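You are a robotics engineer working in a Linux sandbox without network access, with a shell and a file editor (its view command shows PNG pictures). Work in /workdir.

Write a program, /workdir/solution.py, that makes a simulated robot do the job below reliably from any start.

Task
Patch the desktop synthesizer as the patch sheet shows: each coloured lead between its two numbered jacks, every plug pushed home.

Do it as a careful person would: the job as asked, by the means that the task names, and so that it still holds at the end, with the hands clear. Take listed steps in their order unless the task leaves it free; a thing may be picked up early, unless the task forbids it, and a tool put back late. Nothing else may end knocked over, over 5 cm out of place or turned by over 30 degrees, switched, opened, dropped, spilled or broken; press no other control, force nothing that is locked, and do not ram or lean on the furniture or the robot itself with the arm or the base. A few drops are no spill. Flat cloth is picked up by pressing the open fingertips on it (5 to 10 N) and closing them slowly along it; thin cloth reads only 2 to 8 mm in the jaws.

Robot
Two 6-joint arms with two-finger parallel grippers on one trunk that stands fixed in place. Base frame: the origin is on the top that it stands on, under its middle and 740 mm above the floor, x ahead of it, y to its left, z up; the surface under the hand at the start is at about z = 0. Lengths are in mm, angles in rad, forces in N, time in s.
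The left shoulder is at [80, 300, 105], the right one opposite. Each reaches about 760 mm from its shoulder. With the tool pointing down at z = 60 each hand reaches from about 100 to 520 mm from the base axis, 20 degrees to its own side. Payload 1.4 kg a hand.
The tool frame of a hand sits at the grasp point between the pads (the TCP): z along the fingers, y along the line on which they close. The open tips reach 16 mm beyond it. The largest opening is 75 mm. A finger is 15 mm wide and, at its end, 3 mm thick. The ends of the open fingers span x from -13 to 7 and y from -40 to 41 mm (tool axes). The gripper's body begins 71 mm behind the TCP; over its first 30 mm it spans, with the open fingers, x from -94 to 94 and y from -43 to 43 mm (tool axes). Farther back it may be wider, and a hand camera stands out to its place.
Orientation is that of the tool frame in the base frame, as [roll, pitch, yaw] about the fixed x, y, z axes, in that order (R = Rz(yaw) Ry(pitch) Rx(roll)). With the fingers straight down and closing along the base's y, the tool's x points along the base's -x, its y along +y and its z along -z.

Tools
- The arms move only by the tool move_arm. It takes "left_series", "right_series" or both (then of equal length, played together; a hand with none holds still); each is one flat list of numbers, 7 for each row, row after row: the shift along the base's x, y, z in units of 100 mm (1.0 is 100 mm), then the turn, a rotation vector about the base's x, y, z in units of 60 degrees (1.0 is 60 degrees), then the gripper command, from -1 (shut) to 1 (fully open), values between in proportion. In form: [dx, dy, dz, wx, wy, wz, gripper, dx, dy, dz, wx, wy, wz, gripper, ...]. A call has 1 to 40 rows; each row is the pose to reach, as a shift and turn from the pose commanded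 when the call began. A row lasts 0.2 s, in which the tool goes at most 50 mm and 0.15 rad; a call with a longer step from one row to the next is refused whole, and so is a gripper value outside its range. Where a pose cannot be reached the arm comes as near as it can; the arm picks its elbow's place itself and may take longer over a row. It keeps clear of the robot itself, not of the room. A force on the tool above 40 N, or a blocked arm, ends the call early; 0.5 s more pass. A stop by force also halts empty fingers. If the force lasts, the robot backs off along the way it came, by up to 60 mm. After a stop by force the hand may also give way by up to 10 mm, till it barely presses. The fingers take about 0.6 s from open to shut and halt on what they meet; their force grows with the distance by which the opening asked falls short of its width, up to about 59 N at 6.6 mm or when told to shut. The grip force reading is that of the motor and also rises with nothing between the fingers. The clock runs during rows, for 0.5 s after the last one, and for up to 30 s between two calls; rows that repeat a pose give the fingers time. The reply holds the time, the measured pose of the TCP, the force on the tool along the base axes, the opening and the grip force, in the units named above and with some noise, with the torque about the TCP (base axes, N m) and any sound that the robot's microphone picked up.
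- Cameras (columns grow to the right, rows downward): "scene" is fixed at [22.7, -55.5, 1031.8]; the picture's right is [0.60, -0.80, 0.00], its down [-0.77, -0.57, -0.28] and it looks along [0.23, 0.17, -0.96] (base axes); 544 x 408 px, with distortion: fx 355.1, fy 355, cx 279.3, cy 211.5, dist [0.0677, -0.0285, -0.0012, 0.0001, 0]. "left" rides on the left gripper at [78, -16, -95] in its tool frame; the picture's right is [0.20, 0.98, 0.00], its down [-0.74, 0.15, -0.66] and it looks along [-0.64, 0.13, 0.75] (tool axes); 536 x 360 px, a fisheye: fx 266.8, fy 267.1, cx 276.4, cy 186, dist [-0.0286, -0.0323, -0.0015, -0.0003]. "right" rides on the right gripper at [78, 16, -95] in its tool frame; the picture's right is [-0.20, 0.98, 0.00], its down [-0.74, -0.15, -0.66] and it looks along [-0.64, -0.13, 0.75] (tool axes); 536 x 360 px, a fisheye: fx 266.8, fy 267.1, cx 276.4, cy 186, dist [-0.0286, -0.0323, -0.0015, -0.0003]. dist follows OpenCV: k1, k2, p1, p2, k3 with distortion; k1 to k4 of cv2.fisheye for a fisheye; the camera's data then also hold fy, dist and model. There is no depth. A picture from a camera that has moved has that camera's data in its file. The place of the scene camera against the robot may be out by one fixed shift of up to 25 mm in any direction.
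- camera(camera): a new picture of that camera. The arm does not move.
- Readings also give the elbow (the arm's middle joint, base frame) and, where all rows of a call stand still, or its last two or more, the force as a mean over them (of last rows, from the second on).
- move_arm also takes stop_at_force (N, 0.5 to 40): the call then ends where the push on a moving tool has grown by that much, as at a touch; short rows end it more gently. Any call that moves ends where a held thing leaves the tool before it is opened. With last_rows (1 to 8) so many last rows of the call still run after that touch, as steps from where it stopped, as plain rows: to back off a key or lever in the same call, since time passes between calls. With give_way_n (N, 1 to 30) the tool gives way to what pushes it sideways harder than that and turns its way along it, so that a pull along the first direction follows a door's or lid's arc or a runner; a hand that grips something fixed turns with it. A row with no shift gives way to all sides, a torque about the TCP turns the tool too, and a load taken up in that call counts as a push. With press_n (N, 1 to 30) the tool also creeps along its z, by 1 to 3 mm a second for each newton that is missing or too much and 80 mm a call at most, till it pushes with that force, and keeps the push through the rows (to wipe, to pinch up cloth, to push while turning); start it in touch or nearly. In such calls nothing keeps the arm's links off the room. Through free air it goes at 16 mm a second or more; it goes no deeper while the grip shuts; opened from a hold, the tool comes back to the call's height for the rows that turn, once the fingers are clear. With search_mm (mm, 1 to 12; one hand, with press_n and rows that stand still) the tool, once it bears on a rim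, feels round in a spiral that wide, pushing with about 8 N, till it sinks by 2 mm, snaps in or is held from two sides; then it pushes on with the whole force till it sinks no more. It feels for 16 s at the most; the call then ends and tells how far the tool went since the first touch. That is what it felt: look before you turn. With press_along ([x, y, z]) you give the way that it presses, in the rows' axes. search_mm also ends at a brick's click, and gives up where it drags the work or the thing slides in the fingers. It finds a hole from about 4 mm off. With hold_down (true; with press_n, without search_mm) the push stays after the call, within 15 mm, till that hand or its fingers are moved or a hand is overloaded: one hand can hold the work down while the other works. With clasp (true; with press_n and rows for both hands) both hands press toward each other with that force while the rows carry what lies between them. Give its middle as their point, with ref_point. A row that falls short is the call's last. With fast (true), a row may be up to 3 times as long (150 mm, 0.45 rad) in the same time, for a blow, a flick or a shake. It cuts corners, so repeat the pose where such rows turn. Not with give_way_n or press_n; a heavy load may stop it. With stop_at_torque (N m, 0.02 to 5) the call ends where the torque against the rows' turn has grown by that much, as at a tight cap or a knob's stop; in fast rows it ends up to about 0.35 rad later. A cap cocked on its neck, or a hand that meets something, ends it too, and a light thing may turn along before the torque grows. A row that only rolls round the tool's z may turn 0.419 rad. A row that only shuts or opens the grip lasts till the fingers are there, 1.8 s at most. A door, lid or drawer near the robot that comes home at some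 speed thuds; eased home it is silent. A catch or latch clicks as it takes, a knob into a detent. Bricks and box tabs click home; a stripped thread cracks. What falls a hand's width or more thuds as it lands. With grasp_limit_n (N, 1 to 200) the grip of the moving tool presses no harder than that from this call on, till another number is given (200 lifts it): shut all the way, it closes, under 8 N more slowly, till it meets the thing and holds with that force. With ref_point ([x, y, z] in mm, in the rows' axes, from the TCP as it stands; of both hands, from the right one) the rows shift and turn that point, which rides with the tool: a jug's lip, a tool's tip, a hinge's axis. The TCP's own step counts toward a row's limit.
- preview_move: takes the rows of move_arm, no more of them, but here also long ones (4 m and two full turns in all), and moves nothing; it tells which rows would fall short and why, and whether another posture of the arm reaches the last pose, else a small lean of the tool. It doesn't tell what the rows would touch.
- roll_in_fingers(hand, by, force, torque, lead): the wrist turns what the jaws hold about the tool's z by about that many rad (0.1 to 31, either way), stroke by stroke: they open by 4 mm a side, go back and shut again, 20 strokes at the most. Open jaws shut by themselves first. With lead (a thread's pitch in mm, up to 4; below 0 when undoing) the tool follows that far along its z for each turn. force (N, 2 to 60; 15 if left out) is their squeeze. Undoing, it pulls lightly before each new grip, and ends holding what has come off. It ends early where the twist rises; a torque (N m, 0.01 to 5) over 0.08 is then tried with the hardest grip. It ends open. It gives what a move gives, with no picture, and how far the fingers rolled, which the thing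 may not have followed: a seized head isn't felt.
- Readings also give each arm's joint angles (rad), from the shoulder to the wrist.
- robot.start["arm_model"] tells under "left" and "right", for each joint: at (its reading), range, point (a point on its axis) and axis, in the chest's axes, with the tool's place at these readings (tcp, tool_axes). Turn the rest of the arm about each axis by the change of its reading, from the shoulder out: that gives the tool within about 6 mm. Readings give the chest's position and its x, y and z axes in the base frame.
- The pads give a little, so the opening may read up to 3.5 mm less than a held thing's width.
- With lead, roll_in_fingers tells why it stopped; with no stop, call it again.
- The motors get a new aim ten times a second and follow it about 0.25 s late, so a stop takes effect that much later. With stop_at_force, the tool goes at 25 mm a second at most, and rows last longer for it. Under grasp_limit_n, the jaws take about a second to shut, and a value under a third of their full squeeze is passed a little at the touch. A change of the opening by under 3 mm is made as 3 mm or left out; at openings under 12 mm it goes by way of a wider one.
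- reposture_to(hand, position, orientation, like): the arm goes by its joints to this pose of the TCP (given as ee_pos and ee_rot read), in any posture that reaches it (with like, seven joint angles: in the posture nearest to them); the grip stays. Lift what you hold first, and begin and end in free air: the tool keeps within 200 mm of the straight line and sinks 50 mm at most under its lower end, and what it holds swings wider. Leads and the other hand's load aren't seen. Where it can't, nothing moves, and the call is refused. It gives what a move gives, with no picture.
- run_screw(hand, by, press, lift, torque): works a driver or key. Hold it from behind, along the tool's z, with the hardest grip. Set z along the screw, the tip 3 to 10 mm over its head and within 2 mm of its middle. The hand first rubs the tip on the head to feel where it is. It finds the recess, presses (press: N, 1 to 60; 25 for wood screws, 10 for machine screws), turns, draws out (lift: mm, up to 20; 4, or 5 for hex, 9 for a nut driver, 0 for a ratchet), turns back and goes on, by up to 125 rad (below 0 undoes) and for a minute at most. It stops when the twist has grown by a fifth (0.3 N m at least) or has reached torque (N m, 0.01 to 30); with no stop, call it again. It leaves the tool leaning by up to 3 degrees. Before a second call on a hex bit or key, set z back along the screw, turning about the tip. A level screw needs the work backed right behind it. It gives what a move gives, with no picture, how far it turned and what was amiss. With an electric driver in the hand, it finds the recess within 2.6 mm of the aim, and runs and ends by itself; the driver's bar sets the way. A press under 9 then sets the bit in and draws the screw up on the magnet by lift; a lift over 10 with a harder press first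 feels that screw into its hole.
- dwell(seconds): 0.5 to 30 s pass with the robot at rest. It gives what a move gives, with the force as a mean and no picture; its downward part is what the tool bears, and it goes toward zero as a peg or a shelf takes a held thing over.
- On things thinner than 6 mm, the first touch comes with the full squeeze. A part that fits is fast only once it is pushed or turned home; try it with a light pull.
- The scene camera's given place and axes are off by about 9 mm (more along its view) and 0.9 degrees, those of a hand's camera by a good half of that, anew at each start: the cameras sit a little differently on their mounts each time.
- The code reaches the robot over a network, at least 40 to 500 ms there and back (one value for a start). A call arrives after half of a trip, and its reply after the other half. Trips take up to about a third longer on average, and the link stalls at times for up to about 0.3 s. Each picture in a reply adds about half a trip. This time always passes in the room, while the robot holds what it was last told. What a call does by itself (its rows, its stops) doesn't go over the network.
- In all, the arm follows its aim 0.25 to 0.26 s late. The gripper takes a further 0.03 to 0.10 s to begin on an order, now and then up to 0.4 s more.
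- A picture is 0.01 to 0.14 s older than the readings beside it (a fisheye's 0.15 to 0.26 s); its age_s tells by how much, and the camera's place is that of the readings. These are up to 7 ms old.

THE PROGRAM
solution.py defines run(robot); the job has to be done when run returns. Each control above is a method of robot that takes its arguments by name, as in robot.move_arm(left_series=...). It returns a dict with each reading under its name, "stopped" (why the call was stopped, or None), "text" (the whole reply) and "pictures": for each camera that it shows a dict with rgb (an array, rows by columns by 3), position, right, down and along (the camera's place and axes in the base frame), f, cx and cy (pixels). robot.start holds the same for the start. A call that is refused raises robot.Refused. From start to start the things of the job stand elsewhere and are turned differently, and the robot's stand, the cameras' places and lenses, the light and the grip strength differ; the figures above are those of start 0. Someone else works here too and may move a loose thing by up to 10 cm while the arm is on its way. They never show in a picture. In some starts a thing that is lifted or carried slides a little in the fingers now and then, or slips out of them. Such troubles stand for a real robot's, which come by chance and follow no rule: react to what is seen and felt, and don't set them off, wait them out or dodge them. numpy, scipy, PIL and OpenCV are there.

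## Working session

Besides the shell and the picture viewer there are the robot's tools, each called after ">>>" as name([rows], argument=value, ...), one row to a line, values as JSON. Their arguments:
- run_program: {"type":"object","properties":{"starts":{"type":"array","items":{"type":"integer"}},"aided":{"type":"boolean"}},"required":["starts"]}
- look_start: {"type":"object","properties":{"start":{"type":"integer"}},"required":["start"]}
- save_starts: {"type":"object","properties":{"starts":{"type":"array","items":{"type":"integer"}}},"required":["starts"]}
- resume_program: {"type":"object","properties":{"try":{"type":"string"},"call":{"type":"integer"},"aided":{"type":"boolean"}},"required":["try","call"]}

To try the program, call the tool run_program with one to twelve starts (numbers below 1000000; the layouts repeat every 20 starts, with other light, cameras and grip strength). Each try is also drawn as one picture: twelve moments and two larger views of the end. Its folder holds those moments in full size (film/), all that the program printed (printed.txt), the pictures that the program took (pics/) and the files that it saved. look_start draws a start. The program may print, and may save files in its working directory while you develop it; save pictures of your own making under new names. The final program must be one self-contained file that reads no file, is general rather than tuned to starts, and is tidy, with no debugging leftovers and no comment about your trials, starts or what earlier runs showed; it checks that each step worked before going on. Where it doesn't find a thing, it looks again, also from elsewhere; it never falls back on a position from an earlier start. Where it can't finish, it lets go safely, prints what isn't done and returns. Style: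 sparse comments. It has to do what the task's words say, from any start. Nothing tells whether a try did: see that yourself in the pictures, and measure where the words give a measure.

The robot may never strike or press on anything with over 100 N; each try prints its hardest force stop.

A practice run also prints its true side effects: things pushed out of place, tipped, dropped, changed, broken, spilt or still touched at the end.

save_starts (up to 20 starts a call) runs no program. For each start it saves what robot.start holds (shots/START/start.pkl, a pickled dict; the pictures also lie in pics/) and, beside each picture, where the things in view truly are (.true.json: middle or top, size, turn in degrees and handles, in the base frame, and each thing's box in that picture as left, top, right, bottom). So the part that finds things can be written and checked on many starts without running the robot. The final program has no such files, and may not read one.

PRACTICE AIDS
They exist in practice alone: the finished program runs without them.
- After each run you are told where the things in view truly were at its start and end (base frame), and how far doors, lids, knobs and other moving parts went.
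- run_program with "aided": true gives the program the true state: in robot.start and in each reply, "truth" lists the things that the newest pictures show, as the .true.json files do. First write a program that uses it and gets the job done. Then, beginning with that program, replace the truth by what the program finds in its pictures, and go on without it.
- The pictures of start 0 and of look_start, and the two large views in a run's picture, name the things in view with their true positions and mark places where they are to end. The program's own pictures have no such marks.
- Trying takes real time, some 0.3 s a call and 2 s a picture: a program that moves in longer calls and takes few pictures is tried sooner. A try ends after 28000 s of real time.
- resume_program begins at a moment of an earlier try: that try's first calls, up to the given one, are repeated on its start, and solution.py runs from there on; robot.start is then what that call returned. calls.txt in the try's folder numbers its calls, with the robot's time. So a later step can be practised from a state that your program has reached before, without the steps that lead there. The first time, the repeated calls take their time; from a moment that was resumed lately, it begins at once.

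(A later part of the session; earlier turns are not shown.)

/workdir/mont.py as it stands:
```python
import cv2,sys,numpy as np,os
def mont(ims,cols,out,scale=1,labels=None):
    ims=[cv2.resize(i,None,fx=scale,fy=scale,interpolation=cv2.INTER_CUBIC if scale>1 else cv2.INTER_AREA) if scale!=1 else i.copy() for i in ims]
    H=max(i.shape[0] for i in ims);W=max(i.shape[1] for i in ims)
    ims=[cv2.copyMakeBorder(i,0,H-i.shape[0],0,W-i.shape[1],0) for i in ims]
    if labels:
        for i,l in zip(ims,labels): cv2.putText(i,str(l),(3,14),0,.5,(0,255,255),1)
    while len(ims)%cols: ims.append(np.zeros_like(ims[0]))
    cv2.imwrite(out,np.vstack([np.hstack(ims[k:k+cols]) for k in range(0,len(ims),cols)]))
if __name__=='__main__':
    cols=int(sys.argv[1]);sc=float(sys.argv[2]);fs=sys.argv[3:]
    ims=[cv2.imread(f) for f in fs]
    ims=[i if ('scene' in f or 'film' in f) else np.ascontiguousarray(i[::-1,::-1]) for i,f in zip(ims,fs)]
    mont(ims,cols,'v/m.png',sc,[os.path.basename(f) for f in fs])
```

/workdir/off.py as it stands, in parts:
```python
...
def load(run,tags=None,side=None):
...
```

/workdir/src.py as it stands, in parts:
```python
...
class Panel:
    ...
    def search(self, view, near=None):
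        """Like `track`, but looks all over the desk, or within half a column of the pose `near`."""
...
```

```bash
cd /workdir && cat > s3.py <<'EOF'
# one line per attempt
import re,glob,sys
nums=lambda s:[float(x) for x in s.split()]
sel=sys.argv[2:]
for rd in sorted(glob.glob(f'/workdir/runs/{sys.argv[1]}'),key=lambda r:int(r.split('start')[1])):
    cur='';pic=0;g='';t0=0
    for l in open(rd+'/log.txt'):
        if m:=re.search(r'pic (\d+)',l): pic=int(m[1])
        if 'TRACE' in l: print(rd,'TRACE')
        if m:=re.search(r'PICK \S+ \d+ \[(.*?)\] (\S+) (\S+)',l): cur='#%d P(%.0f,%.0f,%.0f|%s,%s)'%(pic,*nums(m[1]),m[2],m[3])
        if m:=re.search(r'grasp \[(.*)\]',l): g=' g%.0f/%.0f/%.0f'%tuple(nums(m[1]))
        if m:=re.search(r'shut \[(.*?)\] (\S+)',l): cur+=g+' d%.0f w%.1f'%(nums(m[1])[2],float(m[2]))
        if m:=re.search(r'stance \[(.*)\]',l): cur=re.sub(r' y-?\d+$','',cur)+' y%.0f'%nums(m[1])[0]
        if m:=re.search(r'moved\? (\S+)',l): cur+=' M'
        if m:=re.search(r'held slant (\S+).*trust (\S+)',l):
            if float(m[2])<0.8: cur+=f' s{float(m[1]):.0f}@{m[2][1:]}'
        if m:=re.search(r'touched slant (\S+) reach (\S+)',l): cur+=f' T{float(m[1]):.0f},{float(m[2]):.0f}'
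        if m:=re.search(r'landed \S+ \d+ \[(.*?)\].*\] (\S+)',l): cur+=' L(%.0f,%.0f,%.0f)%.1f'%(*nums(m[1]),float(m[2]))
        if m:=re.search(r'arc \[(.*?)\] proud (\S+) lead (\S+)',l): cur+=' a(%.0f,%.0f,%.0f|%s)'%(*nums(m[1]),m[2][:4])
        if m:=re.search(r'push (\d+) \[(.*?)\]',l): p=f' F{m[1]}z{nums(m[2])[2]:.0f}'; cur=re.sub(r' F\d+z-?\d+$','',cur)+p
        if 'stopped' in l and ' mv ' in l: cur+=' STOP('+('left' if 'left the' in l else 'force' if 'force on' in l else 'block')+')'
        if ' IN ' in l or 'SETBACK' in l:
            w=l.split(); ok=' IN ' in l and w[-1]=='True'; clean=ok and cur.count('L(')==1 and cur.count('a(')<=3 and 'STOP' not in cur
            if not sel or w[3] in sel or ('bad' in sel and not clean) or ('fail' in sel and not ok): print(rd.split('start')[1],w[2][:3],w[3],cur,'' if ok else '!! '+' '.join(w[4:])[4:26])
            cur=''
EOF
python s3.py '019*' 3 5 | cut -c1-330
```

```text
21 gre 5 #68 P(-57,286,-36|-48,1) g73/4/0 d1 w12.5 y-16 T66,19 y-16 L(1,-1,-2)0.6 a(14,-0,41|36.0) a(5,0,42|32.5) a(4,-0,42|31.5) a(3,-0,41|31.5) a(2,-0,41|31.0) a(2,-0,41|31.0) a(2,-0,41|31.0) F28z30 a(2,-0,40|30.0) a(2,-0,40|30.0) a(1,0,40|30.0) a(1,-0,40|30.0) a(0,0,40|29.5) a(0,-0,40|29.5) a(0,-0,40|29.5) F28z29 a(1,-0,39|29
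21 gre 5 #97 P(-35,255,-30|26,11) g60/0/0 d-3 w12.9 y-16 T59,16 y-16 L(1,-1,-2)0.7 a(1,2,34|20.5) F18z9 
21 pur 3 #117 P(-54,-276,-33|53,3) g62/0/0 d-1 w12.9 y16 T63,20 y16 L(1,0,-1)0.6 a(20,-0,41|38.5) a(16,-0,42|36.5) a(10,0,43|34.0) a(8,1,43|32.5) a(6,1,43|31.0) a(4,1,43|30.5) a(4,1,43|30.0) F28z32 a(4,0,42|28.5) a(3,0,42|28.5) a(2,0,42|28.5) a(2,1,42|28.0) a(2,0,42|28.0) a(1,0,42|27.5) a(1,1,42|27.5) F28z32 a(1,0,41|26.5) a(1,0
21 pur 3 #148 P(-24,-256,-34|-2,-5) g65/0/0 d1 w12.9 y16 T100,19 !! plug sits too crosswis
21 pur 3 #154 P(-21,-212,-32|-39,9) g65/-4/0 d1 w12.9 s65@.75 y16 T103,23 !! plug sits too crosswis
21 pur 3 #160 P(-39,-211,-30|-42,10) g56/-4/1 d-1 w12.9 M !! plug could not be brou
21 pur 3 #164 P(-17,-208,-35|-31,0) g65/-8/4 d2 w12.9 M s43@.75 !! plug could not be brou
22 pur 3 #70 P(-57,-270,-25|50,9) g73/-4/0 d-4 w12.6 y16 T65,20 y16 L(1,0,-2)0.7 a(12,0,42|29.5) a(8,-0,42|28.0) a(-5,0,40|23.0) a(-6,0,38|22.5) F23z30 STOP(block) a(-6,0,36|21.0) F23z24 STOP(block) a(-7,0,35|19.5) F23z24 STOP(block) !! plug would not go in
22 pur 3 #84 P(-62,-259,-28|83,1) g69/8/0 d4 w12.2 y16 T58,17 y24 L(3,2,-2)1.8 a(9,-3,40|30.0) STOP(left) a(-20,-2,28|None) !! e
22 pur 3  !! of reach
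22 pur 3  !! of reach
22 pur 3  !! of reach
22 gre 5 #132 P(-62,283,-37|-50,0) g73/4/0 d3 w12.9 y-16 T68,19 y-16 L(2,-1,-2)1.3 a(13,-0,40|34.5) a(8,-0,40|32.0) a(5,0,40|30.5) a(4,0,40|30.5) a(4,0,40|30.5) a(3,0,39|30.0) a(3,0,39|30.0) F28z31 a(4,0,38|29.5) a(3,0,38|29.5) a(2,1,38|29.0) a(2,0,38|29.0) a(2,0,38|29.0) a(1,0,38|29.0) a(1,0,38|29.0) F28z31 a(2,0,37|28.5) a(1,0
22 gre 5 #163 P(-35,227,-26|-16,19) g58/0/0 d-2 w14.1 y-8 M y-8 s79@.76 T73,16 y-8 s74@.75 L(-10,44,4)43.0 T73,12 L(-8,41,2)40.8 T72,11 L(-8,42,2)41.2 T72,11 L(-5,40,2)39.5 T73,11 L(-3,38,4)37.8 T71,9 !! pin did not find the j
23 pur 3 #72 P(-51,-272,-29|53,11) g63/-4/0 d-2 w12.6 y16 T64,19 y16 L(2,0,-1)1.1 a(13,0,42|35.0) a(6,0,43|33.0) a(2,0,43|30.5) a(1,0,43|30.0) a(1,0,43|29.5) a(0,0,43|29.5) a(0,0,43|29.5) F28z33 a(1,0,41|29.0) a(0,1,41|28.5) a(-0,0,41|28.5) a(-1,0,41|28.5) a(-1,0,41|28.0) a(-1,0,41|28.0) a(-1,0,41|28.0) F28z31 a(0,-0,39|28.5) a(
23 pur 3 #101 P(-36,-260,-36|22,-1) g73/-4/0 d1 w12.6 y16 T101,21 !! plug sits too crosswis
23 pur 3 #107 P(-29,-224,-36|-10,0) g65/-4/0 d2 w12.6 M !! plug could not be brou
23 pur 3 #111 P(-17,-213,-32|-30,8) g65/-4/1 d2 w12.2 M !! plug could not be brou
23 pur 3 #115 P(-24,-216,-31|-38,10) g57/0/0 d-1 w12.2 M !! plug could not be brou
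23 gre 5 #149 P(-49,278,-34|-53,8) g65/4/0 d0 w12.6 y-16 T65,18 y-16 L(1,-0,-2)0.6 a(12,0,39|34.0) a(8,0,39|32.0) a(2,-0,39|30.0) a(1,0,39|29.0) a(0,0,38|28.5) a(0,0,38|28.5) a(0,0,38|28.5) F28z26 a(1,0,37|28.0) a(-0,-0,37|27.5) a(-0,0,37|27.5) a(-1,0,37|27.5) a(-1,0,37|27.5) a(-1,0,37|27.5) a(-1,-0,37|27.5) F28z27 a(-1,0,36|26.
24 gre 5 #64 P(-48,278,-33|-50,8) g64/0/0 d2 w12.8 y-8 T64,19 y-8 L(0,-0,-1)0.7 a(11,-0,40|34.0) STOP(left) a(-22,4,34|None) !! e
24 gre 5  y0 a(12,-0,46|34.5) a(3,0,46|28.0) a(-6,-0,44|21.0) F23z20 
24 pur 3 #89 P(-50,-266,-31|51,5) g73/-12/0 d-1 w12.8 y24 T65,22 y24 L(-0,-6,2)5.6 T63,22 L(-2,-4,3)3.6 L(-0,-3,3)3.9 L(-1,-3,2)3.3 L(-0,-2,2)3.1 !! pin did not find the j
24 pur 3 #105 P(-25,-211,-25|51,13) !! plug is not where it s
24 pur 3  !! plug was not found
25 pur 3 #66 P(-51,-278,-29|50,10) g64/-4/0 d-1 w12.6 y16 T64,20 y16 L(1,0,-1)0.5 a(16,-0,41|35.0) a(9,-0,42|32.5) a(4,0,42|30.5) a(2,-0,42|29.5) a(1,-0,42|28.5) a(0,-0,42|28.0) a(0,-0,42|28.0) F28z31 a(0,-0,40|27.5) a(0,-0,41|27.5) a(-0,-0,41|27.0) a(-1,0,41|27.0) a(-1,0,41|26.5) a(-1,-0,41|26.5) a(-1,0,41|26.5) F28z31 a(-1,-0,
25 pur 3 #97 P(-37,-231,-34|-40,2) g65/0/0 d2 w12.0 M s65@.16 !! fingers hold something
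25 pur 3 #101 P(-32,-236,-35|-29,0) g65/0/0 d2 w12.0 M s65@.01 !! fingers hold something
25 pur 3 #105 P(-42,-237,-30|-40,10) g65/0/0 d2 w12.0 M s65@.00 !! fingers hold something
25 pur 3 #109 P(-45,-237,-32|-38,9) g62/0/0 d-4 w12.6 M !! plug could not be brou
25 gre 5 #147 P(-87,308,-33|-56,7) g60/0/0 d0 w12.8 y-24 T60,21 y-24 L(-2,-1,2)2.4 L(2,-0,-2)0.7 a(4,0,41|27.5) a(-3,0,38|22.0) F23z12 
26 gre 5 #73 P(14,261,-30|-40,9) g69/8/0 d-1 w12.5 y-16 T69,22 y-16 L(1,-0,-1)0.5 a(18,0,43|37.0) a(14,0,44|36.0) a(10,1,44|34.0) a(8,0,44|33.0) a(6,0,45|32.5) a(6,0,45|32.0) a(5,0,45|32.0) F28z34 a(6,0,43|31.0) a(4,-0,44|30.5) a(3,0,44|30.5) a(3,0,44|30.5) a(3,-0,44|30.5) a(3,-0,44|30.0) a(2,0,44|30.0) F28z33 a(3,0,43|29.5) a(2
26 gre 5 #104 P(57,227,-9|41,37) g59/0/0 d1 w12.5 y-16 T96,23 !! plug sits too crosswis
26 gre 5 #110 P(8,259,-31|82,3) g65/0/0 d-0 w12.5 y-16 T80,31 y-16 L(1,-2,-1)2.1 L(-2,-1,2)2.1 L(2,-2,-2)1.5 a(-4,-0,53|21.5) !! plug would not go in
26 gre 5 #123 P(6,260,-31|35,-1) g65/0/0 d1 w12.5 y-16 T83,22 y-16 L(1,-1,-1)1.3 a(-14,4,34|1.00) !! plug would not go in
26 gre 5 #132 P(5,262,-31|30,-2) g65/0/0 d1 w12.5 y-16 T89,19 !! plug sits too crosswis
27 pur 3 #65 P(-49,-268,-30|51,12) g69/-4/0 d-1 w12.9 y16 T69,20 y16 L(2,-0,-2)0.5 a(13,-0,40|33.0) a(5,0,40|29.5) a(-15,0,39|20.5) !! plug would not go in
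27 pur 3 #76 P(-34,-263,-33|24,8) g73/-4/0 d2 w12.5 y16 T85,20 !! plug sits too crosswis
27 pur 3 #82 P(-26,-224,-38|-5,0) g65/-8/0 d4 w12.5 y16 T91,21 !! plug sits too crosswis
27 pur 3 #88 P(-22,-212,-37|-23,0) g65/-8/0 d3 w12.5 y16 T100,22 !! plug sits too crosswis
27 pur 3 #94 P(-38,-213,-33|-41,10) g65/-4/0 d3 w12.5 s65@.77 y16 T104,19 !! plug sits too crosswis
27 gre 5 #129 P(-59,286,-26|-51,15) g63/0/0 d-2 w12.5 y-16 T65,20 y-16 L(1,-0,-1)0.6 a(7,-0,40|31.5) a(1,0,40|28.5) a(-0,0,39|27.5) a(-1,0,39|26.5) a(-2,-0,38|26.5) a(-4,-0,34|26.0) a(-4,-0,32|26.0) F28z20 a(-4,-0,29|26.0) a(-4,-0,29|26.0) a(-4,0,28|25.5) a(-4,0,27|25.5) a(-5,0,26|25.5) a(-5,0,24|25.5) a(-6,0,22|25.0) F28z1 a(-6
28 gre 5 #84 P(-51,278,-28|-54,14) g63/0/0 d-0 w12.5 y-16 T63,17 y-16 L(1,-0,-1)0.8 a(11,-0,38|35.0) a(-0,-0,39|31.0) a(-15,2,37|23.5) !! plug would not go in
28 gre 5 #95 P(-13,279,-34|-1,-3) g65/0/0 d1 w12.5 y-16 T88,21 !! plug sits too crosswis
28 gre 5 #101 P(-17,271,-35|-10,-2) g65/0/0 d2 w12.8 y-16 T87,23 !! plug sits too crosswis
29 pur 3 #111 P(-51,-271,-33|51,6) g66/0/0 d-3 w12.7 y16 T68,19 y16 L(1,0,-1)0.7 a(15,-0,40|35.5) a(12,-0,40|34.5) a(7,-0,40|33.0) a(6,-0,40|33.0) a(6,-0,40|33.0) a(6,0,40|33.0) a(6,0,40|32.5) F28z27 a(7,0,37|32.0) a(6,-0,38|32.5) a(3,0,37|31.5) a(2,0,37|31.5) a(2,0,37|31.5) a(2,0,37|31.5) a(1,0,37|31.5) F28z25 a(3,-0,35|31.5) a
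29 pur 3 #140 P(-30,-258,-37|14,-1) g69/-8/1 d3 w12.5 y16 T96,19 !! plug sits too crosswis
29 pur 3 #146 P(-35,-231,-29|-42,16) g60/0/0 d-0 w12.5 M !! plug could not be brou
29 pur 3 #150 P(-30,-231,-36|-32,2) g65/0/0 d3 w12.5 M !! plug could not be brou
30 pur 3 #71 P(-53,-269,-37|51,7) g72/-8/0 d2 w12.5 y16 T76,25 y16 L(1,0,-1)0.8 a(4,1,44|29.5) a(-3,0,39|21.5) F18z17 
30 gre 5 #128 P(-56,292,-31|-46,1) g69/4/0 d3 w12.5 y-16 T64,24 y-16 L(0,-1,-1)0.7 a(-2,0,44|25.5) a(-6,-0,38|24.5) a(-6,1,35|24.5) a(-5,0,31|24.5) a(-5,0,27|24.5) a(-5,0,24|24.5) a(-5,0,21|24.5) F28z9 a(34,-36,100|None) !! plug would not go in
30 gre 5 #144 P(-22,290,-31|11,-5) g65/0/0 d-3 w12.5 y-16 T88,21 !! plug sits too crosswis
30 gre 5 #150 P(-25,283,-28|0,-9) g65/0/0 d-3 w12.5 y-16 T87,30 !! plug sits too crosswis
31 gre 5 #68 P(19,259,-35|-40,5) g77/8/1 d-1 w12.6 y-16 T70,19 y-16 L(3,-0,-2)1.0 a(16,0,39|37.5) a(6,0,41|36.0) a(4,0,41|35.5) STOP(left) a(-23,4,32|None) !! e
31 gre 5  y-8 !! e
31 gre 5 #85 P(155,2,-39|15,9) !! plug is not where it s
31 gre 5 #94 P(101,16,7|11,4) g79/4/3 d-4 w12.6 y-16 T82,20 y-16 L(0,-1,-0)1.3 a(12,1,42|39.0) a(10,2,42|38.0) STOP(left) a(-20,-1,39|None) !! e
31 gre 5  y-8 a(26,-1,45|None) !! e
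31 pur 3 #118 P(-51,-275,-29|52,11) g64/-4/0 d-2 w12.6 y16 T64,19 y16 L(1,0,-1)0.9 a(15,-0,41|36.5) a(9,-0,42|34.0) a(7,-0,42|33.5) a(7,-0,42|33.0) a(6,0,42|33.0) a(5,0,42|32.5) a(5,0,42|32.0) F28z32 a(6,0,41|31.5) a(5,0,41|32.0) a(4,-0,41|31.5) a(4,0,41|31.0) a(3,0,41|31.0) a(2,-0,41|30.5) a(2,-0,41|30.5) F28z30 a(4,-0,40|30.5)
31 pur 3 #147 P(-40,-262,-34|17,-4) g69/-8/0 d1 w12.6 y16 T90,19 !! plug sits too crosswis
31 pur 3 #153 P(-33,-221,-36|-20,0) g65/0/0 d1 w12.9 M !! plug could not be brou
31 pur 3 #157 P(-24,-212,-34|-28,1) g65/-4/0 d1 w12.6 s65@.77 y16 M y0 T99,18 !! plug sits too crosswis
32 pur 3 #73 P(-52,-276,-31|49,12) g62/0/0 d-0 w12.7 y16 T65,20 y16 L(1,-0,-1)0.6 a(9,0,42|32.5) a(3,0,41|30.0) a(2,-0,41|29.0) a(-1,-0,40|27.5) a(-1,-0,40|27.5) a(-1,-0,40|27.0) a(-1,-0,40|27.0) F28z28 a(-2,-0,38|25.0) a(-2,-0,38|25.0) a(-2,-0,38|25.0) a(-2,-0,38|25.0) a(-2,-0,38|25.0) a(-2,0,38|25.0) a(-2,-0,38|25.0) F28z27 a(
32 pur 3 #102 P(-35,-264,-39|12,0) g65/-4/0 d4 w12.7 s65@.78 y16 T103,19 !! plug sits too crosswis
32 pur 3 #108 P(-26,-226,-35|-20,9) g65/0/0 d4 w11.8 M s65@.00 !! fingers hold something
32 pur 3 #112 P(-30,-220,-38|-18,0) g65/0/0 d4 w12.1 M !! plug could not be brou
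32 pur 3 #116 P(-28,-219,-35|-27,7) g65/0/0 d3 w12.1 M !! plug could not be brou
```

```bash
cd /workdir && python s3.py '019*' | grep -v -E '^[0-9]+ (pur 3|gre 5)' | cut -c1-250; cat off.py; cat pk.py; cat /tmp/d2.py
```

```text
21 red 1 #18 P(25,400,-37|0,0) g65/0/0 d1 w12.9 y-8 T66,18 y-8 L(2,1,-1)1.7 a(-1,0,38|23.5) a(-2,1,34|19.0) F18z13 
21 red 2 #28 P(-6,372,-35|-49,4) g59/0/0 d-2 w12.9 y-16 T58,19 y-16 L(0,0,-1)0.5 a(5,0,40|28.5) a(-3,1,37|19.5) F18z15 
21 ora 7 #39 P(23,-265,-35|-1,-1) g65/0/0 d1 w12.5 y16 T67,18 y16 L(2,-0,-1)1.2 a(1,-0,37|22.0) F13z16 
21 ora 14 #48 P(-50,-222,-33|21,-10) g85/-36/1 d4 w12.9 y16 T82,28 y16 L(1,-0,-1)0.7 a(4,1,46|24.0) a(2,0,42|18.0) F18z21 
21 gre 10 #59 P(21,283,-33|-1,-9) g65/0/0 d1 w12.9 y-16 T65,18 y-16 L(1,-0,-1)0.7 a(1,0,37|22.0) F18z13 
21 pur 15 #107 P(15,-345,-35|0,0) g65/0/0 d1 w12.5 y16 T67,19 y16 L(1,-1,-2)1.1 a(2,0,40|25.5) a(-1,-0,36|19.5) F23z12 
22 red 1 #16 P(17,400,-36|0,-1) g69/-4/0 d3 w12.9 s69@.78 y0 T78,22 y0 L(1,-1,-0)1.4 a(-1,1,40|24.0) a(-2,1,36|19.5) F23z31 STOP(force) 
22 red 2 #26 P(-15,371,-36|-53,2) g58/0/0 d-1 w12.6 y-8 T58,21 y-8 L(1,0,-1)0.9 a(-1,0,40|22.5) F18z15 
22 ora 7 #36 P(21,-265,-29|1,-3) g69/-4/0 d-6 w12.6 y16 T69,21 y16 L(2,-0,-1)1.4 a(0,0,40|24.0) a(-2,-1,36|20.0) F18z16 
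22 ora 14 #46 P(-49,-224,-30|19,-1) g77/-28/2 d-3 w12.9 y16 T67,21 y16 L(1,-0,-2)0.3 a(6,0,40|28.0) a(-1,-0,37|20.5) F18z14 
22 pur 15 #57 P(20,-334,-28|0,-2) g69/-4/0 d-6 w12.6 y16 T70,19 y16 L(2,-0,-1)1.1 a(1,-0,37|24.0) a(0,-1,36|23.0) a(0,-1,36|23.0) a(-0,-0,35|23.0) a(-0,-1,33|22.5) F28z6 
22 whi 8 #98 P(23,-402,-27|1,1) g69/0/0 d-7 w12.6 y16 T71,20 y16 L(2,-0,-1)1.3 a(-3,-0,36|18.5) F23z13 
22 whi 16 #107 P(-13,-294,-27|61,8) g59/0/0 d-2 w12.6 y16 T60,21 y16 M s60@.73 L(1,-0,-1)0.8 a(-4,-1,43|24.5) a(-4,-0,42|24.5) a(-4,-0,40|25.0) a(-5,-0,38|24.0) a(-6,-0,36|23.5) a(-6,-1,34|22.5) F18z14 
22 gre 10 #122 P(20,283,-36|0,0) g69/0/0 d2 w12.6 y-8 T74,20 y-8 L(1,-0,-1)0.8 a(-2,0,40|23.5) a(-3,0,36|18.5) F18z15 
23 red 1 #17 P(24,399,-34|0,-2) g65/0/0 d1 w12.6 y-16 T66,19 y-16 L(2,1,-1)1.8 a(-4,0,36|22.0) F18z13 
23 red 2 #26 P(5,367,-33|-52,4) g58/0/0 d-1 w12.6 y-16 T58,20 y-16 L(1,0,-1)0.7 a(-2,0,38|21.0) F18z12 
23 ora 7 #36 P(26,-264,-36|-1,0) g69/0/0 d1 w12.6 y8 T71,19 y8 L(2,-0,-1)1.3 a(-3,-0,38|23.0) a(-3,-1,34|18.5) F13z13 
23 ora 14 #46 P(-49,-217,-35|19,0) g76/-20/2 d-5 w12.6 y16 T83,21 y16 L(1,1,-1)1.0 a(7,0,42|31.5) a(2,-0,44|29.0) a(1,-0,43|28.5) a(-0,-0,43|28.0) a(-0,-0,43|28.0) a(-0,-0,43|28.0) a(-1,-0,43|28.0) F18z13 
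23 pur 15 #62 P(26,-336,-36|-1,0) g69/0/0 d2 w12.6 y8 T75,21 y8 L(2,-0,-1)1.1 a(-2,-0,40|23.0) a(-2,-0,35|18.5) F18z12 
23 whi 8 #120 P(26,-406,-36|-1,0) g69/0/0 d2 w12.6 y8 T78,19 y8 L(2,-0,-1)1.3 a(-2,-0,37|21.5) F18z12 
23 whi 16 #129 P(-12,-292,-24|62,18) g60/0/0 d-4 w12.6 y8 s61@.76 T68,19 y8 M s68@.69 L(1,-0,-2)0.5 a(-1,-0,39|23.0) a(-1,0,35|18.5) F18z14 
23 gre 10 #140 P(21,283,-31|0,-8) g65/0/0 d1 w12.6 y-16 T65,19 y-16 L(1,0,-1)1.0 a(-3,0,38|20.5) F18z14 
24 red 1 #16 P(26,401,-35|0,0) g69/-8/0 d5 w12.8 y0 T70,20 y0 L(1,0,-1)0.7 a(-2,0,38|22.5) F18z16 
24 red 2 #25 P(-21,384,-33|-52,5) g61/0/0 d2 w12.8 y-8 T60,18 y-8 L(1,0,-1)0.8 a(-2,0,37|21.0) F13z15 
24 ora 7 #35 P(22,-265,-30|1,-2) g73/-8/0 d-4 w12.5 y16 T73,20 y16 L(2,0,-1)1.0 a(-3,-0,37|21.5) F18z15 
24 ora 14 #44 P(-48,-223,-32|20,-1) g81/-28/2 d-2 w12.8 y16 T71,22 y16 L(2,-1,-2)1.4 a(6,1,42|27.5) a(0,0,38|20.5) F18z16 
24 gre 10 #55 P(26,282,-34|0,0) g69/-4/0 d3 w12.8 y-8 T74,19 y-8 L(2,-1,-1)1.4 a(-5,1,38|21.5) F23z12 
24 pur 15 #80 P(22,-335,-31|0,-1) g73/-4/0 d-4 w12.5 y16 T74,23 y16 L(2,0,-1)0.8 a(-2,-0,40|21.0) F18z18 
24 whi 8 #117 P(27,-404,-30|1,4) g77/0/0 d-5 w12.5 M s77@.71 y16 M s76@.61 T79,20 y16 M s79@.70 L(3,1,-2)1.4 a(-1,-1,39|22.5) F28z7 a(4,-1,12|3.50) F13z10 
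24 whi 16 #127 P(-8,-288,-27|60,10) g62/0/0 d1 w12.1 M s63@.74 y16 T68,23 y16 s68@.77 L(2,-0,-1)1.1 a(-5,-0,43|21.5) F18z20 
24 blu 12 #137 P(25,224,-34|0,0) g73/12/0 d4 w12.5 y-8 T76,21 y-8 L(0,0,-1)0.4 a(6,-0,43|32.0) a(-0,0,44|29.0) a(-7,1,43|25.5) a(-7,1,39|25.0) a(-6,0,36|25.0) a(-6,-0,33|25.0) a(-6,0,32|25.0) F28z24 a(-6,0,30|24.0) a(-6,0,30|24.0) a(-6,0,30|24.0) a(-
24 blu 12 #166 P(57,232,-31|-29,8) g74/12/1 d-1 w12.5 y-8 T83,18 y-8 L(1,0,-0)1.3 a(9,0,40|34.0) a(2,0,41|30.0) a(1,0,40|29.0) a(0,0,40|28.5) a(-0,0,40|28.0) a(-1,0,40|27.5) a(-1,0,40|27.5) F28z31 a(-1,0,38|26.5) a(-1,0,38|26.5) a(-2,0,38|26.5) a(-2,
24 blu 12 #195 P(62,222,-34|-60,0) g105/20/8 d4 w12.5 M y-8 T101,29 !! plug sits too crosswis
25 red 1 #17 P(23,399,-33|-1,-1) g65/0/0 d-1 w12.6 y-8 T67,18 y-8 L(2,1,-1)1.6 a(-2,0,36|21.5) F13z13 
25 red 2 #26 P(-11,372,-32|-51,7) g60/0/0 d-4 w12.6 y-8 T59,20 y-8 L(1,1,-1)1.1 a(-0,-0,40|22.5) F18z16 
25 ora 7 #36 P(24,-265,-34|0,0) g73/0/0 d1 w12.4 y8 T75,20 y8 L(2,-1,-1)1.3 a(-4,-0,38|20.5) F18z16 
25 ora 14 #45 P(-48,-220,-33|16,3) g75/-24/1 d-2 w12.6 y16 T79,22 y16 L(0,1,-1)0.9 a(6,0,41|28.5) a(-1,-0,38|21.5) F18z15 
25 pur 15 #56 P(24,-336,-34|0,0) g65/0/0 d-1 w12.6 y16 T77,20 y16 L(1,-0,-1)1.0 a(-2,-0,38|23.0) a(-2,-0,33|18.5) F13z14 
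25 whi 8 #114 P(-43,-370,-33|-4,7) g62/0/0 d-1 w12.6 y8 T68,19 y8 L(2,-0,-1)1.1 a(-3,-0,37|22.0) F28z12 a(-4,-1,19|4.00) F23z9 
25 whi 16 #124 P(34,-374,-30|59,8) g65/0/0 d2 w12.6 y8 T67,22 y8 M s67@.63 L(1,0,-1)0.5 a(3,-1,42|29.5) a(-3,-1,39|20.0) F13z20 
25 gre 10 #137 P(-52,343,-35|0,-4) g65/0/0 d-1 w12.6 s65@.77 y-16 T67,20 y-16 L(1,0,-1)0.7 a(5,0,41|28.5) a(-4,1,38|20.0) F18z15 
25 blu 12 #160 P(-42,288,-36|0,0) g65/0/0 d-0 w12.6 y-16 T67,20 y-16 L(2,-0,-1)0.8 a(-2,-0,36|19.0) F18z12 
25 blu 13 #169 P(-63,204,-33|-56,1) g83/36/6 d3 w12.6 y-8 T76,22 y-16 L(2,-0,-2)0.6 a(10,0,42|30.5) a(-2,0,37|19.0) F18z14 
25 yel 9 #180 P(-59,403,-34|-1,0) g65/0/0 d-1 w12.6 y-8 T66,19 y-8 L(2,2,-1)1.6 a(-2,0,37|20.0) F18z14 
25 yel 11  !! plug was not found
26 red 1 #17 P(23,399,-32|0,-1) g69/0/0 d1 w12.5 y-8 T71,20 y-8 L(2,0,-1)1.1 a(-1,0,38|22.0) F13z17 
26 red 2 #26 P(2,369,-30|-53,8) g61/0/0 d-2 w12.5 y-16 T61,20 y-16 L(1,0,-1)0.7 a(-1,-0,37|20.0) F18z15 
26 ora 7 #36 P(23,-265,-33|1,-3) g65/0/0 d0 w12.5 y8 T67,19 y8 L(1,-1,-1)1.1 a(-1,0,38|21.5) F18z14 
26 ora 14 #45 P(-56,-220,-20|17,24) g77/-16/1 d-2 w12.5 s77@.77 y16 T86,20 !! plug sits too crosswis
26 ora 14 #51 P(-58,-248,-35|37,0) g77/-16/1 d1 w12.5 y16 T72,18 y16 L(0,0,-1)0.3 a(8,0,39|31.5) a(-2,-0,37|23.0) a(-4,-0,34|18.5) F23z12 
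26 gre 10 #63 P(-51,309,-34|0,0) g65/0/0 d1 w12.5 y-16 T65,18 y-16 L(0,0,-1)0.5 a(2,-0,39|26.5) a(-3,0,34|20.0) F23z10 
27 red 1 #17 P(23,399,-33|0,-3) g69/0/0 d1 w12.5 y-8 T75,21 y-8 L(2,0,-1)1.2 a(-4,1,39|22.5) F18z13 
27 red 2 #26 P(-8,367,-34|-53,-3) g65/0/0 d3 w12.5 y-8 T57,20 y-8 L(-0,0,-1)0.5 a(-6,1,37|21.0) F18z11 
27 ora 7 #36 P(24,-265,-36|0,-2) g69/0/0 d2 w12.5 y16 T71,18 y16 L(3,-1,-1)1.6 a(-3,-0,33|20.0) F18z7 
27 ora 14 #45 P(-49,-218,-36|17,4) g76/-20/2 d-3 w12.5 s76@.76 y16 T78,20 y16 L(1,-0,-1)1.1 a(9,0,38|31.0) a(-2,0,34|21.5) F18z10 
27 pur 15 #56 P(25,-336,-36|0,-1) g69/0/0 d2 w12.5 y16 T75,19 y16 L(2,0,-2)0.6 a(-3,0,37|21.5) F18z13 
27 whi 8 #101 P(27,-408,-37|0,1) g69/0/0 d2 w12.5 y8 M s69@.70 T74,19 y8 L(2,-1,-2)1.0 a(-2,0,33|19.0) F18z10 
27 whi 16 #110 P(-6,-299,-35|55,3) g69/-8/0 d3 w12.5 y16 M s69@.49 T74,21 y16 M s74@.38 L(2,0,-2)0.9 a(-4,0,38|21.0) F18z13 
27 gre 10 #120 P(23,282,-34|-1,1) g65/-4/0 d2 w12.5 y-8 T67,19 y-8 L(0,-0,-1)0.6 a(-6,0,37|21.0) F18z12 
28 red 1 #17 P(22,398,-32|0,-3) g65/0/0 d1 w12.5 y-8 T70,18 y-8 L(2,1,-1)1.6 a(-5,1,37|23.0) a(-4,1,32|19.5) F13z11 
28 red 2 #27 P(2,371,-31|-53,7) g60/0/0 d-4 w12.8 y-16 T61,20 y-8 L(2,0,-1)1.3 a(-4,1,41|23.0) a(-3,1,36|19.5) F18z14 
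28 ora 7 #38 P(25,-264,-39|0,0) g65/0/0 d0 w12.5 y16 T68,19 y16 L(2,-0,-1)1.2 a(-4,-0,35|21.0) F13z13 
28 ora 14 #47 P(-49,-222,-36|19,-8) STOP(force) g85/-32/3 d6 w21.8 !! grasp missed
28 ora 14 #50 P(-52,-220,-26|20,17) g74/-12/2 d8 w0.0 !! grasp missed
28 ora 14 #53 P(-52,-219,-26|22,16) g76/-20/0 d-6 w12.8 M s76@.75 y16 T85,24 !! plug sits too crosswis
28 ora 14 #59 P(-62,-249,-26|39,22) g69/-4/1 d-6 w12.5 M s69@.69 y16 T75,19 y16 L(0,1,-1)0.7 a(9,-0,40|32.5) a(-12,-2,39|22.0) F23z24 STOP(force) a(-11,-1,8|4.00) F28z4 a(-11,-1,8|4.00) F28z6 !! e
28 ora 14  y8 a(0,-0,23|2.50) F7z19 
28 gre 10 #75 P(23,283,-33|1,1) g65/0/0 d1 w12.5 y-16 T68,18 y-16 L(1,-0,-1)1.0 a(-4,0,36|21.5) F18z11 
29 red 1 #17 P(25,400,-33|0,0) g65/0/0 d2 w12.5 y-8 T69,20 y-8 L(3,1,-1)1.9 L(2,-2,0)3.0 L(-1,0,-1)0.3 a(-10,3,38|None) !! plug would not go in
29 red 1 #30 P(20,405,-34|-7,0) g65/0/0 d2 w12.7 y-8 T80,17 y-8 L(4,-0,-2)1.5 a(-10,1,37|23.5) a(-2,2,34|30.0) a(-1,2,32|30.5) a(-4,1,29|28.5) a(-5,0,29|28.0) a(-7,1,26|27.5) a(-7,0,22|28.0) F28z7 a(9,0,10|32.5) a(-4,1,10|24.5) a(-4,1,10|24.0) a(-4,1
29 red 1 #59 P(38,394,-33|-52,0) g65/0/0 d1 w12.7 y-8 T73,22 y-8 L(2,-0,-2)0.8 a(5,0,42|32.0) a(-2,1,40|26.5) a(-12,1,34|19.0) F13z15 
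29 red 2 #70 P(-32,381,-33|-49,3) g65/0/0 d5 w12.7 y-16 T64,12 y-16 L(2,-0,-1)1.2 a(-5,1,31|26.0) a(-6,1,25|20.0) F13z5 
29 ora 7 #81 P(26,-264,-38|-1,0) g65/0/0 d4 w12.5 y16 T67,18 y16 L(2,-0,-1)1.2 a(-6,-1,36|22.5) F18z10 
29 ora 14 #90 P(-49,-220,-36|16,3) g75/-20/0 d-3 w12.7 M s75@.73 y16 T83,20 y16 L(0,0,-0)1.0 a(4,0,39|28.5) a(-2,-0,34|21.5) F18z11 
29 pur 15 #101 P(25,-336,-37|-1,0) g65/0/0 d4 w12.7 y16 T73,18 y16 L(2,0,-1)0.9 a(-4,-0,37|25.0) a(-4,-1,31|18.5) F18z8 
30 red 1 #16 P(21,397,-30|0,-4) g69/0/0 d-4 w12.5 y-16 T73,19 y-16 L(2,0,-1)1.1 a(-4,1,35|22.5) F18z11 
30 red 2 #25 P(-3,371,-29|-54,6) g58/0/0 d-5 w12.5 y-16 T56,18 y-16 L(1,0,-1)1.0 a(-2,0,36|20.5) F18z14 
30 ora 7 #35 P(28,-264,-40|0,1) g65/0/0 d7 w12.5 y8 T72,19 y8 L(1,-0,-1)1.0 a(-6,-0,38|24.0) a(-6,-1,32|19.0) F18z10 
30 ora 14 #45 P(-52,-221,-26|11,26) g70/-12/1 d-6 w12.5 y8 T84,20 y8 L(-0,0,-0)0.6 a(0,-0,42|29.5) a(-1,-1,42|28.5) a(-2,-0,41|28.0) a(-3,-0,40|28.0) a(-4,-1,39|27.0) a(-4,-0,39|27.5) a(-5,-1,38|27.0) F18z9 
30 pur 15 #61 P(27,-337,-40|0,1) g65/4/0 d7 w12.5 y8 T72,19 y8 L(1,0,-1)0.7 a(-3,-0,38|23.0) a(-3,-0,32|18.5) F18z11 
30 whi 8 #82 P(29,-409,-40|2,3) g69/0/0 d6 w12.5 y8 M s69@.56 T76,21 y8 M s75@.50 L(3,0,-2)1.3 a(-4,-0,42|25.0) a(-6,-1,35|16.0) F28z2 a(0,-1,5|3.50) F28z4 a(1,-1,5|4.00) F28z3 !! e
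30 whi 8  y0 a(-1,-0,24|4.00) F7z20 
30 whi 16 #97 P(7,-285,-39|58,6) g62/-4/0 d1 w12.5 y8 M s64@.70 T73,21 y8 M s73@.57 L(2,0,-2)0.9 a(30,-1,37|9.50) a(31,-1,36|9.50) a(31,-1,36|9.00) !! e
30 whi 16  y0 !! e
30 whi 16 #110 P(-48,-159,4|170,-3) !! arm was stopped on its
30 whi 16 #112 P(28,-166,4|-176,-3) !! plug lies out of reach
30 whi 16 #114 P(-18,-167,3|-6,0) g77/-16/9 d9 w12.5 y8 !! arm was stopped on its
30 gre 10 #119 P(22,283,-33|-2,0) g69/4/0 d-4 w12.5 y-16 T71,20 y-16 L(0,-0,-1)0.2 a(-3,0,35|22.0) F18z11 
31 red 1 #17 P(22,398,-34|0,-3) g65/0/0 d-1 w12.6 y-16 T68,18 y-16 L(2,0,-1)1.3 a(-4,1,36|21.5) F18z10 
31 red 2 #26 P(2,366,-34|-57,1) g65/0/0 d2 w12.6 y-16 T59,19 y-16 L(0,0,-1)0.6 a(-2,1,37|21.5) F18z11 
31 ora 7 #36 P(25,-264,-36|0,0) g65/0/0 d0 w12.6 y8 T66,19 y8 L(1,-1,-1)0.9 a(-3,-0,37|22.0) F13z14 
31 ora 14 #45 P(-49,-222,-34|17,2) STOP(force) g77/-36/0 d7 w22.4 !! grasp missed
31 ora 14 #48 P(-55,-217,-34|13,3) STOP(force) g77/-36/0 d5 w12.6 y16 T75,21 y16 L(2,1,-1)1.5 a(0,0,40|27.0) a(-4,-1,38|22.0) F23z12 
31 gre 10 #59 P(-51,309,-36|-1,0) g65/0/0 d0 w12.6 y-16 T66,20 y-16 L(0,0,-1)0.4 a(-3,0,36|20.0) F18z13 
31 pur 15 #109 P(24,-335,-35|0,-1) g65/0/0 d-0 w12.6 y8 T70,19 y8 L(2,-0,-2)0.5 a(-3,0,39|22.5) F18z13 
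32 red 1 #17 P(23,399,-32|0,-3) g73/0/0 d-2 w12.6 y-8 T74,19 y-8 L(2,0,-2)0.6 a(-3,0,37|21.0) F18z14 
32 red 2 #26 P(-4,370,-30|-53,7) g61/0/0 d-4 w12.6 y-16 T61,20 y-16 L(1,0,-1)0.8 a(-1,0,37|22.0) F18z13 
32 ora 7 #36 P(26,-265,-37|-1,0) g69/0/0 d3 w12.6 y8 T73,21 y8 L(2,-1,-1)1.4 a(-4,-1,39|21.5) F18z13 
32 ora 14 #45 P(-51,-222,-24|11,26) g76/-12/0 d-5 w12.7 y8 T104,27 !! plug sits too crosswis
32 ora 14 #51 P(-53,-247,-37|32,1) g77/-16/1 d4 w12.7 y8 T76,20 y8 L(0,0,-1)0.2 a(7,-0,41|31.5) a(-5,-1,38|23.0) a(-6,-1,37|22.0) F23z15 
32 pur 15 #63 P(26,-336,-38|0,1) g69/0/0 d4 w12.7 y8 T76,20 y8 L(2,0,-1)1.1 a(-2,-0,39|23.5) a(-2,-1,34|18.5) F18z13 
from src import *
import pickle,glob,re
import dbg
dbg.log=lambda *a:None
ST=pickle.load(open('/workdir/shots/0/start.pkl','rb'))
def load(run,tags=None,side=None):
    out=[]; lag={}; last={}
    for l in open(f'/workdir/runs/{run}/log.txt'):
        m=re.search(r'mv (.) .*?lag \[(.*?)\]',l)
        if m: last[m[1]]=np.array(m[2].split(),float)
        m=re.search(r'pic (\d+) (.) ?(.*)',l)
        if m and m[2]!='s' and (tags is None or m[3].strip() in tags) and (side is None or side[0]==m[2]):
            d=pickle.load(open(f'/workdir/runs/{run}/d/{int(m[1]):03d}.pkl','rb')); v=View(d['pic'],d['q'],d['pose'],d.get('white',np.ones(3))); v.d=d; v.n=int(m[1]); v.lag=last.get(m[2]); out.append(v)
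    return out
def arm(side):
    class R: start=ST; camera=lambda camera: ST
    a=Arm(R,side,dict(ST)); a.look(); return a
def panel_of(run):
    P=Panel(); V=load(run,['cal','find'],'left'); T=[(v,P.search(v)) for v in V]; P.learn(*zip(*[(v,r[0]) for v,r in T if r])); return P
# pk.py RUN cols scale [crop=..] [nomark] start:idx,idx,a-b ...
import sys,subprocess,pickle,glob,numpy as np,cv2
from mont import mont
run=sys.argv[1]; cols=int(sys.argv[2]); sc=float(sys.argv[3]); sel=sys.argv[4:]
crop=[list(map(int,a[5:].split(','))) for a in sel if a.startswith('crop=')]; nomark='nomark' in sel
ims=[];lab=[]
for a in [a for a in sel if ':' in a]:
    st,idx=a.split(':'); rd=f'runs/{run}_start{st}'; M={}
    try:
        f=open(rd+'/marks.pkl','rb')
        while True:
            n,p,c=pickle.load(f); M.setdefault(n,[]).append((p,c))
    except Exception: pass
    for i in [j for t in idx.split(',') for j in (range(int(t.split('-')[0]),int(t.split('-')[1])+1) if '-' in t else [int(t)])]:
        d=pickle.load(open(f'{rd}/d/{i:03d}.pkl','rb')); im=np.ascontiguousarray(d['pic']['rgb'][:,:,::-1]); H,W=im.shape[:2]; hand=d['side']!='scene'
        if hand: im=np.ascontiguousarray(im[::-1,::-1])
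        x0,y0,x1,y1=crop[0] if crop and hand else (0,0,W,H) if hand else (120,60,460,330)
        k=sc if hand or not crop else sc*(crop[0][3]-crop[0][1])/270
        im=cv2.resize(im[y0:y1,x0:x1],None,fx=k,fy=k,interpolation=cv2.INTER_CUBIC if k>1 else cv2.INTER_AREA)
        for p,c in ([] if nomark else M.get(i,[])):
            if len(p)>30 and 'all' not in sel: continue
            for u,v in p:
                if np.isfinite(u+v) and abs(u)+abs(v)<5000: cv2.circle(im,(int(((W-1-u-x0+.5)*sc-.5)*16),int(((H-1-v-y0+.5)*sc-.5)*16)),24,c[::-1],-1,cv2.LINE_AA,4)
        ims.append(im);lab.append(f"{st}:{i} {d['tag']}")
mont(ims,cols,'v/m.png',1,lab)
import sys; sys.path.insert(0,'/workdir')
from off import *
np.set_printoptions(precision=0,suppress=True,linewidth=200)
for st in (0,2,3,4,5,10,12):
    run=f'018_start{st}'; L=open(f'/workdir/runs/{run}/log.txt').read().split('\n'); pic=None; out=''; show=False
    for l in L:
        if m:=re.search(r'pic (\d+) . (\S+)',l): pic=int(m[1]); tag=m[2]
        if m:=re.search(r'PICK (\S+) (\d+)',l): P=m; out=f'{st} {P[1][:3]} {P[2]}'; show=False
        if m:=re.search(r'stance \[(.*?)\]',l): stn=np.array(m[1].split(),float)
        if m:=re.search(r'held slant (\S+) .*reach (\S+) grip \[(.*?)\]',l): held=m
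        a=re.search(r'arc \[(.*?)\] depth (\S+)',l); ld=re.search(r'landed',l); lt=re.search(r'pic \d+ . (let|stuck)',l)
        if a or ld or lt:
            d=pickle.load(open(f'/workdir/runs/{run}/d/{pic:03d}.pkl','rb')); T=[x for x in d['truth'] if x[0]==P[1]]
            if not T: continue
            x=min(T,key=lambda x:np.linalg.norm(np.array(x[1])-d['tool'][:3,3]))
            if ld: land=f' #{pic} tilt{stn[1]:.0f} est lean{float(held[1])-stn[1]:.0f} r{float(held[2]):.0f} true{x[2]} z{x[1][2]:.0f} |'; first=True
            if a:
                if first: out+=land; first=False
                v=np.array(a[1].split(),float); out+=f' a({v[0]:.0f}|{float(a[2]):.0f})t{x[2]}z{x[1][2]:.0f}'; show|=abs(v[0])>4.5 or P[2] in('12',)
            if lt: out+=f' END t{x[2]}z{x[1][2]:.0f}'
        if (' IN ' in l or 'SETBACK' in l) and show: print(out); show=False
```

```bash
cd /workdir && cat > tr.py <<'EOF'
# tr.py RUN start:a-b : truth of the nearest plug per picture
import sys,pickle,re,numpy as np
np.set_printoptions(precision=0,suppress=True,linewidth=200)
for a in sys.argv[2:]:
    st,idx=a.split(':'); rd=f'runs/{sys.argv[1]}_start{st}'; L=open(rd+'/log.txt').read().split('\n')
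    for i in [j for t in idx.split(',') for j in (range(int(t.split('-')[0]),int(t.split('-')[1])+1) if '-' in t else [int(t)])]:
        d=pickle.load(open(f'{rd}/d/{i:03d}.pkl','rb'))
        if 'truth' not in d: continue
        k=[n for n,l in enumerate(L) if re.search(rf'pic {i} ',l)][0]
        F=[re.search(r'F (\[.*?\])',l)[1] for l in L[:k] if ' mv ' in l][-1]
        nxt=' '.join(l.split('] ',1)[1].strip()[:70] for l in L[k+1:k+2] if ' mv ' not in l)
        T=d['truth']; x=min(T,key=lambda x:np.linalg.norm(np.array(x[1])-d['tool'][:3,3])) if T else None
        print(st,i,d['tag'],x,'tool',d['tool'][:3,3],'F',F,nxt)
EOF
python tr.py 019 21:117-134 23:72-84 | cut -c1-210; python pk.py 019 4 0.75 21:117-128
```

```text
21 117 seek ('orange', [302.0, -92.0, 56.0], 0, 97.0) tool [ 223. -283.  149.] F [-0.4  1.4  0.9] track 7 7 [-1.2  2.1 -0.7] [0.1 1.4 0.2] 0.07 agree 1
21 118 near ('orange', [302.0, -92.0, 56.0], 0, 97.0) tool [ 226. -254.   63.] F [-1.2 -0.5  1.7] near [ 218.4 -258.6   21. ] 55 11 0.92
21 119 held ('orange', [302.0, -92.0, 56.0], 0, 97.0) tool [ 222. -252.   68.] F [ 0.3 -0.7 -2.9] held slant 62.77 side -0.28 reach 20.26 grip [0.5 0.3 8. ] trust 0.97
21 120 show ('red', [300.0, 118.0, 56.0], 0, 29.0) tool [290.  67. 116.] F [2.  4.3 1.4] held slant 62.51 side -0.33 reach 20.26 grip [0.5 0.3 8. ] trust 1.00
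21 121 gauge ('red', [300.0, 118.0, 56.0], 0, 29.0) tool [290.  68. 102.] F [-1.7 -5.   3.9] track 12 12 [ 0.1 -0.3 -1.1] [-0.2  0.1 -0. ] 0.06 agree 5
21 122 hover ('red', [300.0, 118.0, 56.0], 0, 29.0) tool [312.  80. 109.] F [-1.  -0.2  3.2] track 7 7 [ 1.1 -0.1  0.8] [ 0.1 -0.1 -0.2] 0.06 agree 4
21 123 land ('red', [300.0, 118.0, 56.0], 0, 29.0) tool [312.  89.  98.] F [ 0.3 -3.8  3.8] track 7 7 [-3.5  0.9 -1.4] [-0.2  0.1  0.5] 0.05 agree 4
21 124 arc ('red', [300.0, 118.0, 56.0], 0, 29.0) tool [311.  86. 101.] F [-0.5 -4.9 -1.5] track 8 8 [-1.  -1.1  2. ] [-0.1  0.2  0.1] 0.08 agree 5
21 125 arc ('red', [300.0, 118.0, 56.0], 0, 29.0) tool [305.  84. 102.] F [5.7 2.8 4.4] track 9 9 [-1.8 -0.5 -0. ] [-0.1  0.4  0.3] 0.07 agree 5
21 126 arc ('red', [300.0, 118.0, 56.0], 0, 29.0) tool [301.  84. 103.] F [5.8 2.3 4.9] track 10 10 [0.6 0.4 0.4] [ 0.1 -0.  -0.1] 0.07 agree 5
21 127 arc ('red', [300.0, 118.0, 56.0], 0, 29.0) tool [299.  84. 103.] F [ 2.3 -1.5  2. ] track 10 10 [ 0.3  0.3 -0.4] [ 0. -0.  0.] 0.07 agree 5
21 128 arc ('red', [300.0, 118.0, 56.0], 0, 29.0) tool [297.  83. 103.] F [3.8 5.  4.9] track 10 10 [ 0.6 -0.3  0.2] [-0.  -0.1  0. ] 0.06 agree 5
21 129 arc ('red', [300.0, 118.0, 56.0], 0, 29.0) tool [296.  83. 104.] F [-1.  -4.3  0.3] track 10 10 [-0.1  0.1  0.1] [ 0.   0.  -0.1] 0.05 agree 6
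21 130 arc ('red', [300.0, 118.0, 56.0], 0, 29.0) tool [295.  82. 103.] F [ 1.3 -0.9  3.6] track 11 11 [-0.3 -0.6 -0.4] [-0.1  0.   0.2] 0.07 agree 6
21 131 arc ('red', [300.0, 118.0, 56.0], 0, 29.0) tool [297.  83. 102.] F [ 0.3 -2.4  2.7] track 10 10 [ 2.9  1.7 -0.1] [ 0.2 -0.4 -0.4] 0.07 agree 5
21 132 arc ('red', [300.0, 118.0, 56.0], 0, 29.0) tool [296.  83. 102.] F [ 0.  -0.5  4.5] track 11 11 [-1.1 -0.4 -0.1] [0.1 0.2 0.1] 0.06 agree 7
21 133 arc ('red', [300.0, 118.0, 56.0], 0, 29.0) tool [295.  82. 102.] F [5.1 2.9 6.3] track 13 13 [-0.7 -0.3  0.6] [ 0.  -0.1  0.1] 0.09 agree 7
21 134 arc ('red', [300.0, 118.0, 56.0], 0, 29.0) tool [294.  82. 102.] F [ 1.8 -1.1  3.7] track 13 13 [-0.6 -0.1 -0.8] [-0.1  0.1  0.1] 0.10 agree 7
23 72 seek ('orange', [297.0, -153.0, 56.0], 0, 91.0) tool [ 227. -353.  149.] F [-0.7  1.5 -2.3] track 9 9 [ 1.1  0.9 -1. ] [0.  0.3 0. ] 0.05 agree 5
23 73 near ('orange', [297.0, -153.0, 56.0], 0, 91.0) tool [ 231. -319.   67.] F [ 0.1 -1.2  1.3] near [ 227.4 -324.3   19.1] 52 9 0.88
23 74 held ('orange', [297.0, -153.0, 56.0], 0, 91.0) tool [ 233. -319.   67.] F [ 0.  -1.3 -2.3] held slant 63.76 side -1.71 reach 19.62 grip [0.6 0.9 7.9] trust 0.91
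23 75 show ('red', [297.0, 57.0, 56.0], 0, 11.0) tool [307.  -7. 112.] F [2.9 2.8 1.4] held slant 63.83 side -0.04 reach 19.47 grip [ 0.5 -0.   8. ] trust 1.
23 76 gauge ('red', [297.0, 57.0, 56.0], 0, 11.0) tool [307.  -7. 100.] F [-1.7 -4.7  5.1] track 17 17 [ 0.7 -0.1 -0.5] [-0.2 -0.  -0. ] 0.05 agree 8
23 77 hover ('red', [297.0, 57.0, 56.0], 0, 11.0) tool [328.  12. 106.] F [0.9 2.5 1.5] track 10 10 [ 0.1 -0.9  0. ] [ 0.1  0.1 -0.2] 0.03 agree 5
23 78 land ('red', [297.0, 57.0, 56.0], 0, 11.0) tool [328.  15.  97.] F [ 1.8 -1.2  5. ] track 10 10 [-2.2  0.7  0.3] [-0.2  0.   0.5] 0.02 agree 5
23 79 arc ('red', [297.0, 57.0, 56.0], 0, 11.0) tool [320.  11. 101.] F [-0.5 -4.  -1.8] track 13 13 [-0.8 -1.5  1. ] [-0.1  0.3  0.1] 0.07 agree 6
23 80 arc ('red', [297.0, 57.0, 56.0], 0, 11.0) tool [313.   8. 101.] F [4.  2.2 3. ] track 16 16 [-1.1 -1.  -0.8] [-0.2  0.3  0.1] 0.08 agree 8
23 81 arc ('red', [297.0, 57.0, 56.0], 0, 11.0) tool [310.   7. 102.] F [5.7 3.  3.6] track 15 15 [0.5 0.5 0.8] [ 0.2 -0.1 -0.1] 0.08 agree 7
23 82 arc ('red', [297.0, 57.0, 56.0], 0, 11.0) tool [309.   7. 102.] F [-0.4 -1.7  0.7] track 15 15 [ 0.5  0.5 -0.1] [ 0.  -0.1  0. ] 0.09 agree 7
23 83 arc ('red', [297.0, 57.0, 56.0], 0, 11.0) tool [309.   7. 102.] F [3.  1.1 4.8] track 15 15 [-0.4 -0.4 -0.4] [-0.1  0.  -0. ] 0.08 agree 7
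23 84 arc ('red', [297.0, 57.0, 56.0], 0, 11.0) tool [309.   7. 101.] F [3.9 3.3 5.6] track 15 15 [ 0.4  0.6 -0. ] [ 0.1 -0.   0.1] 0.07 agree 7
```

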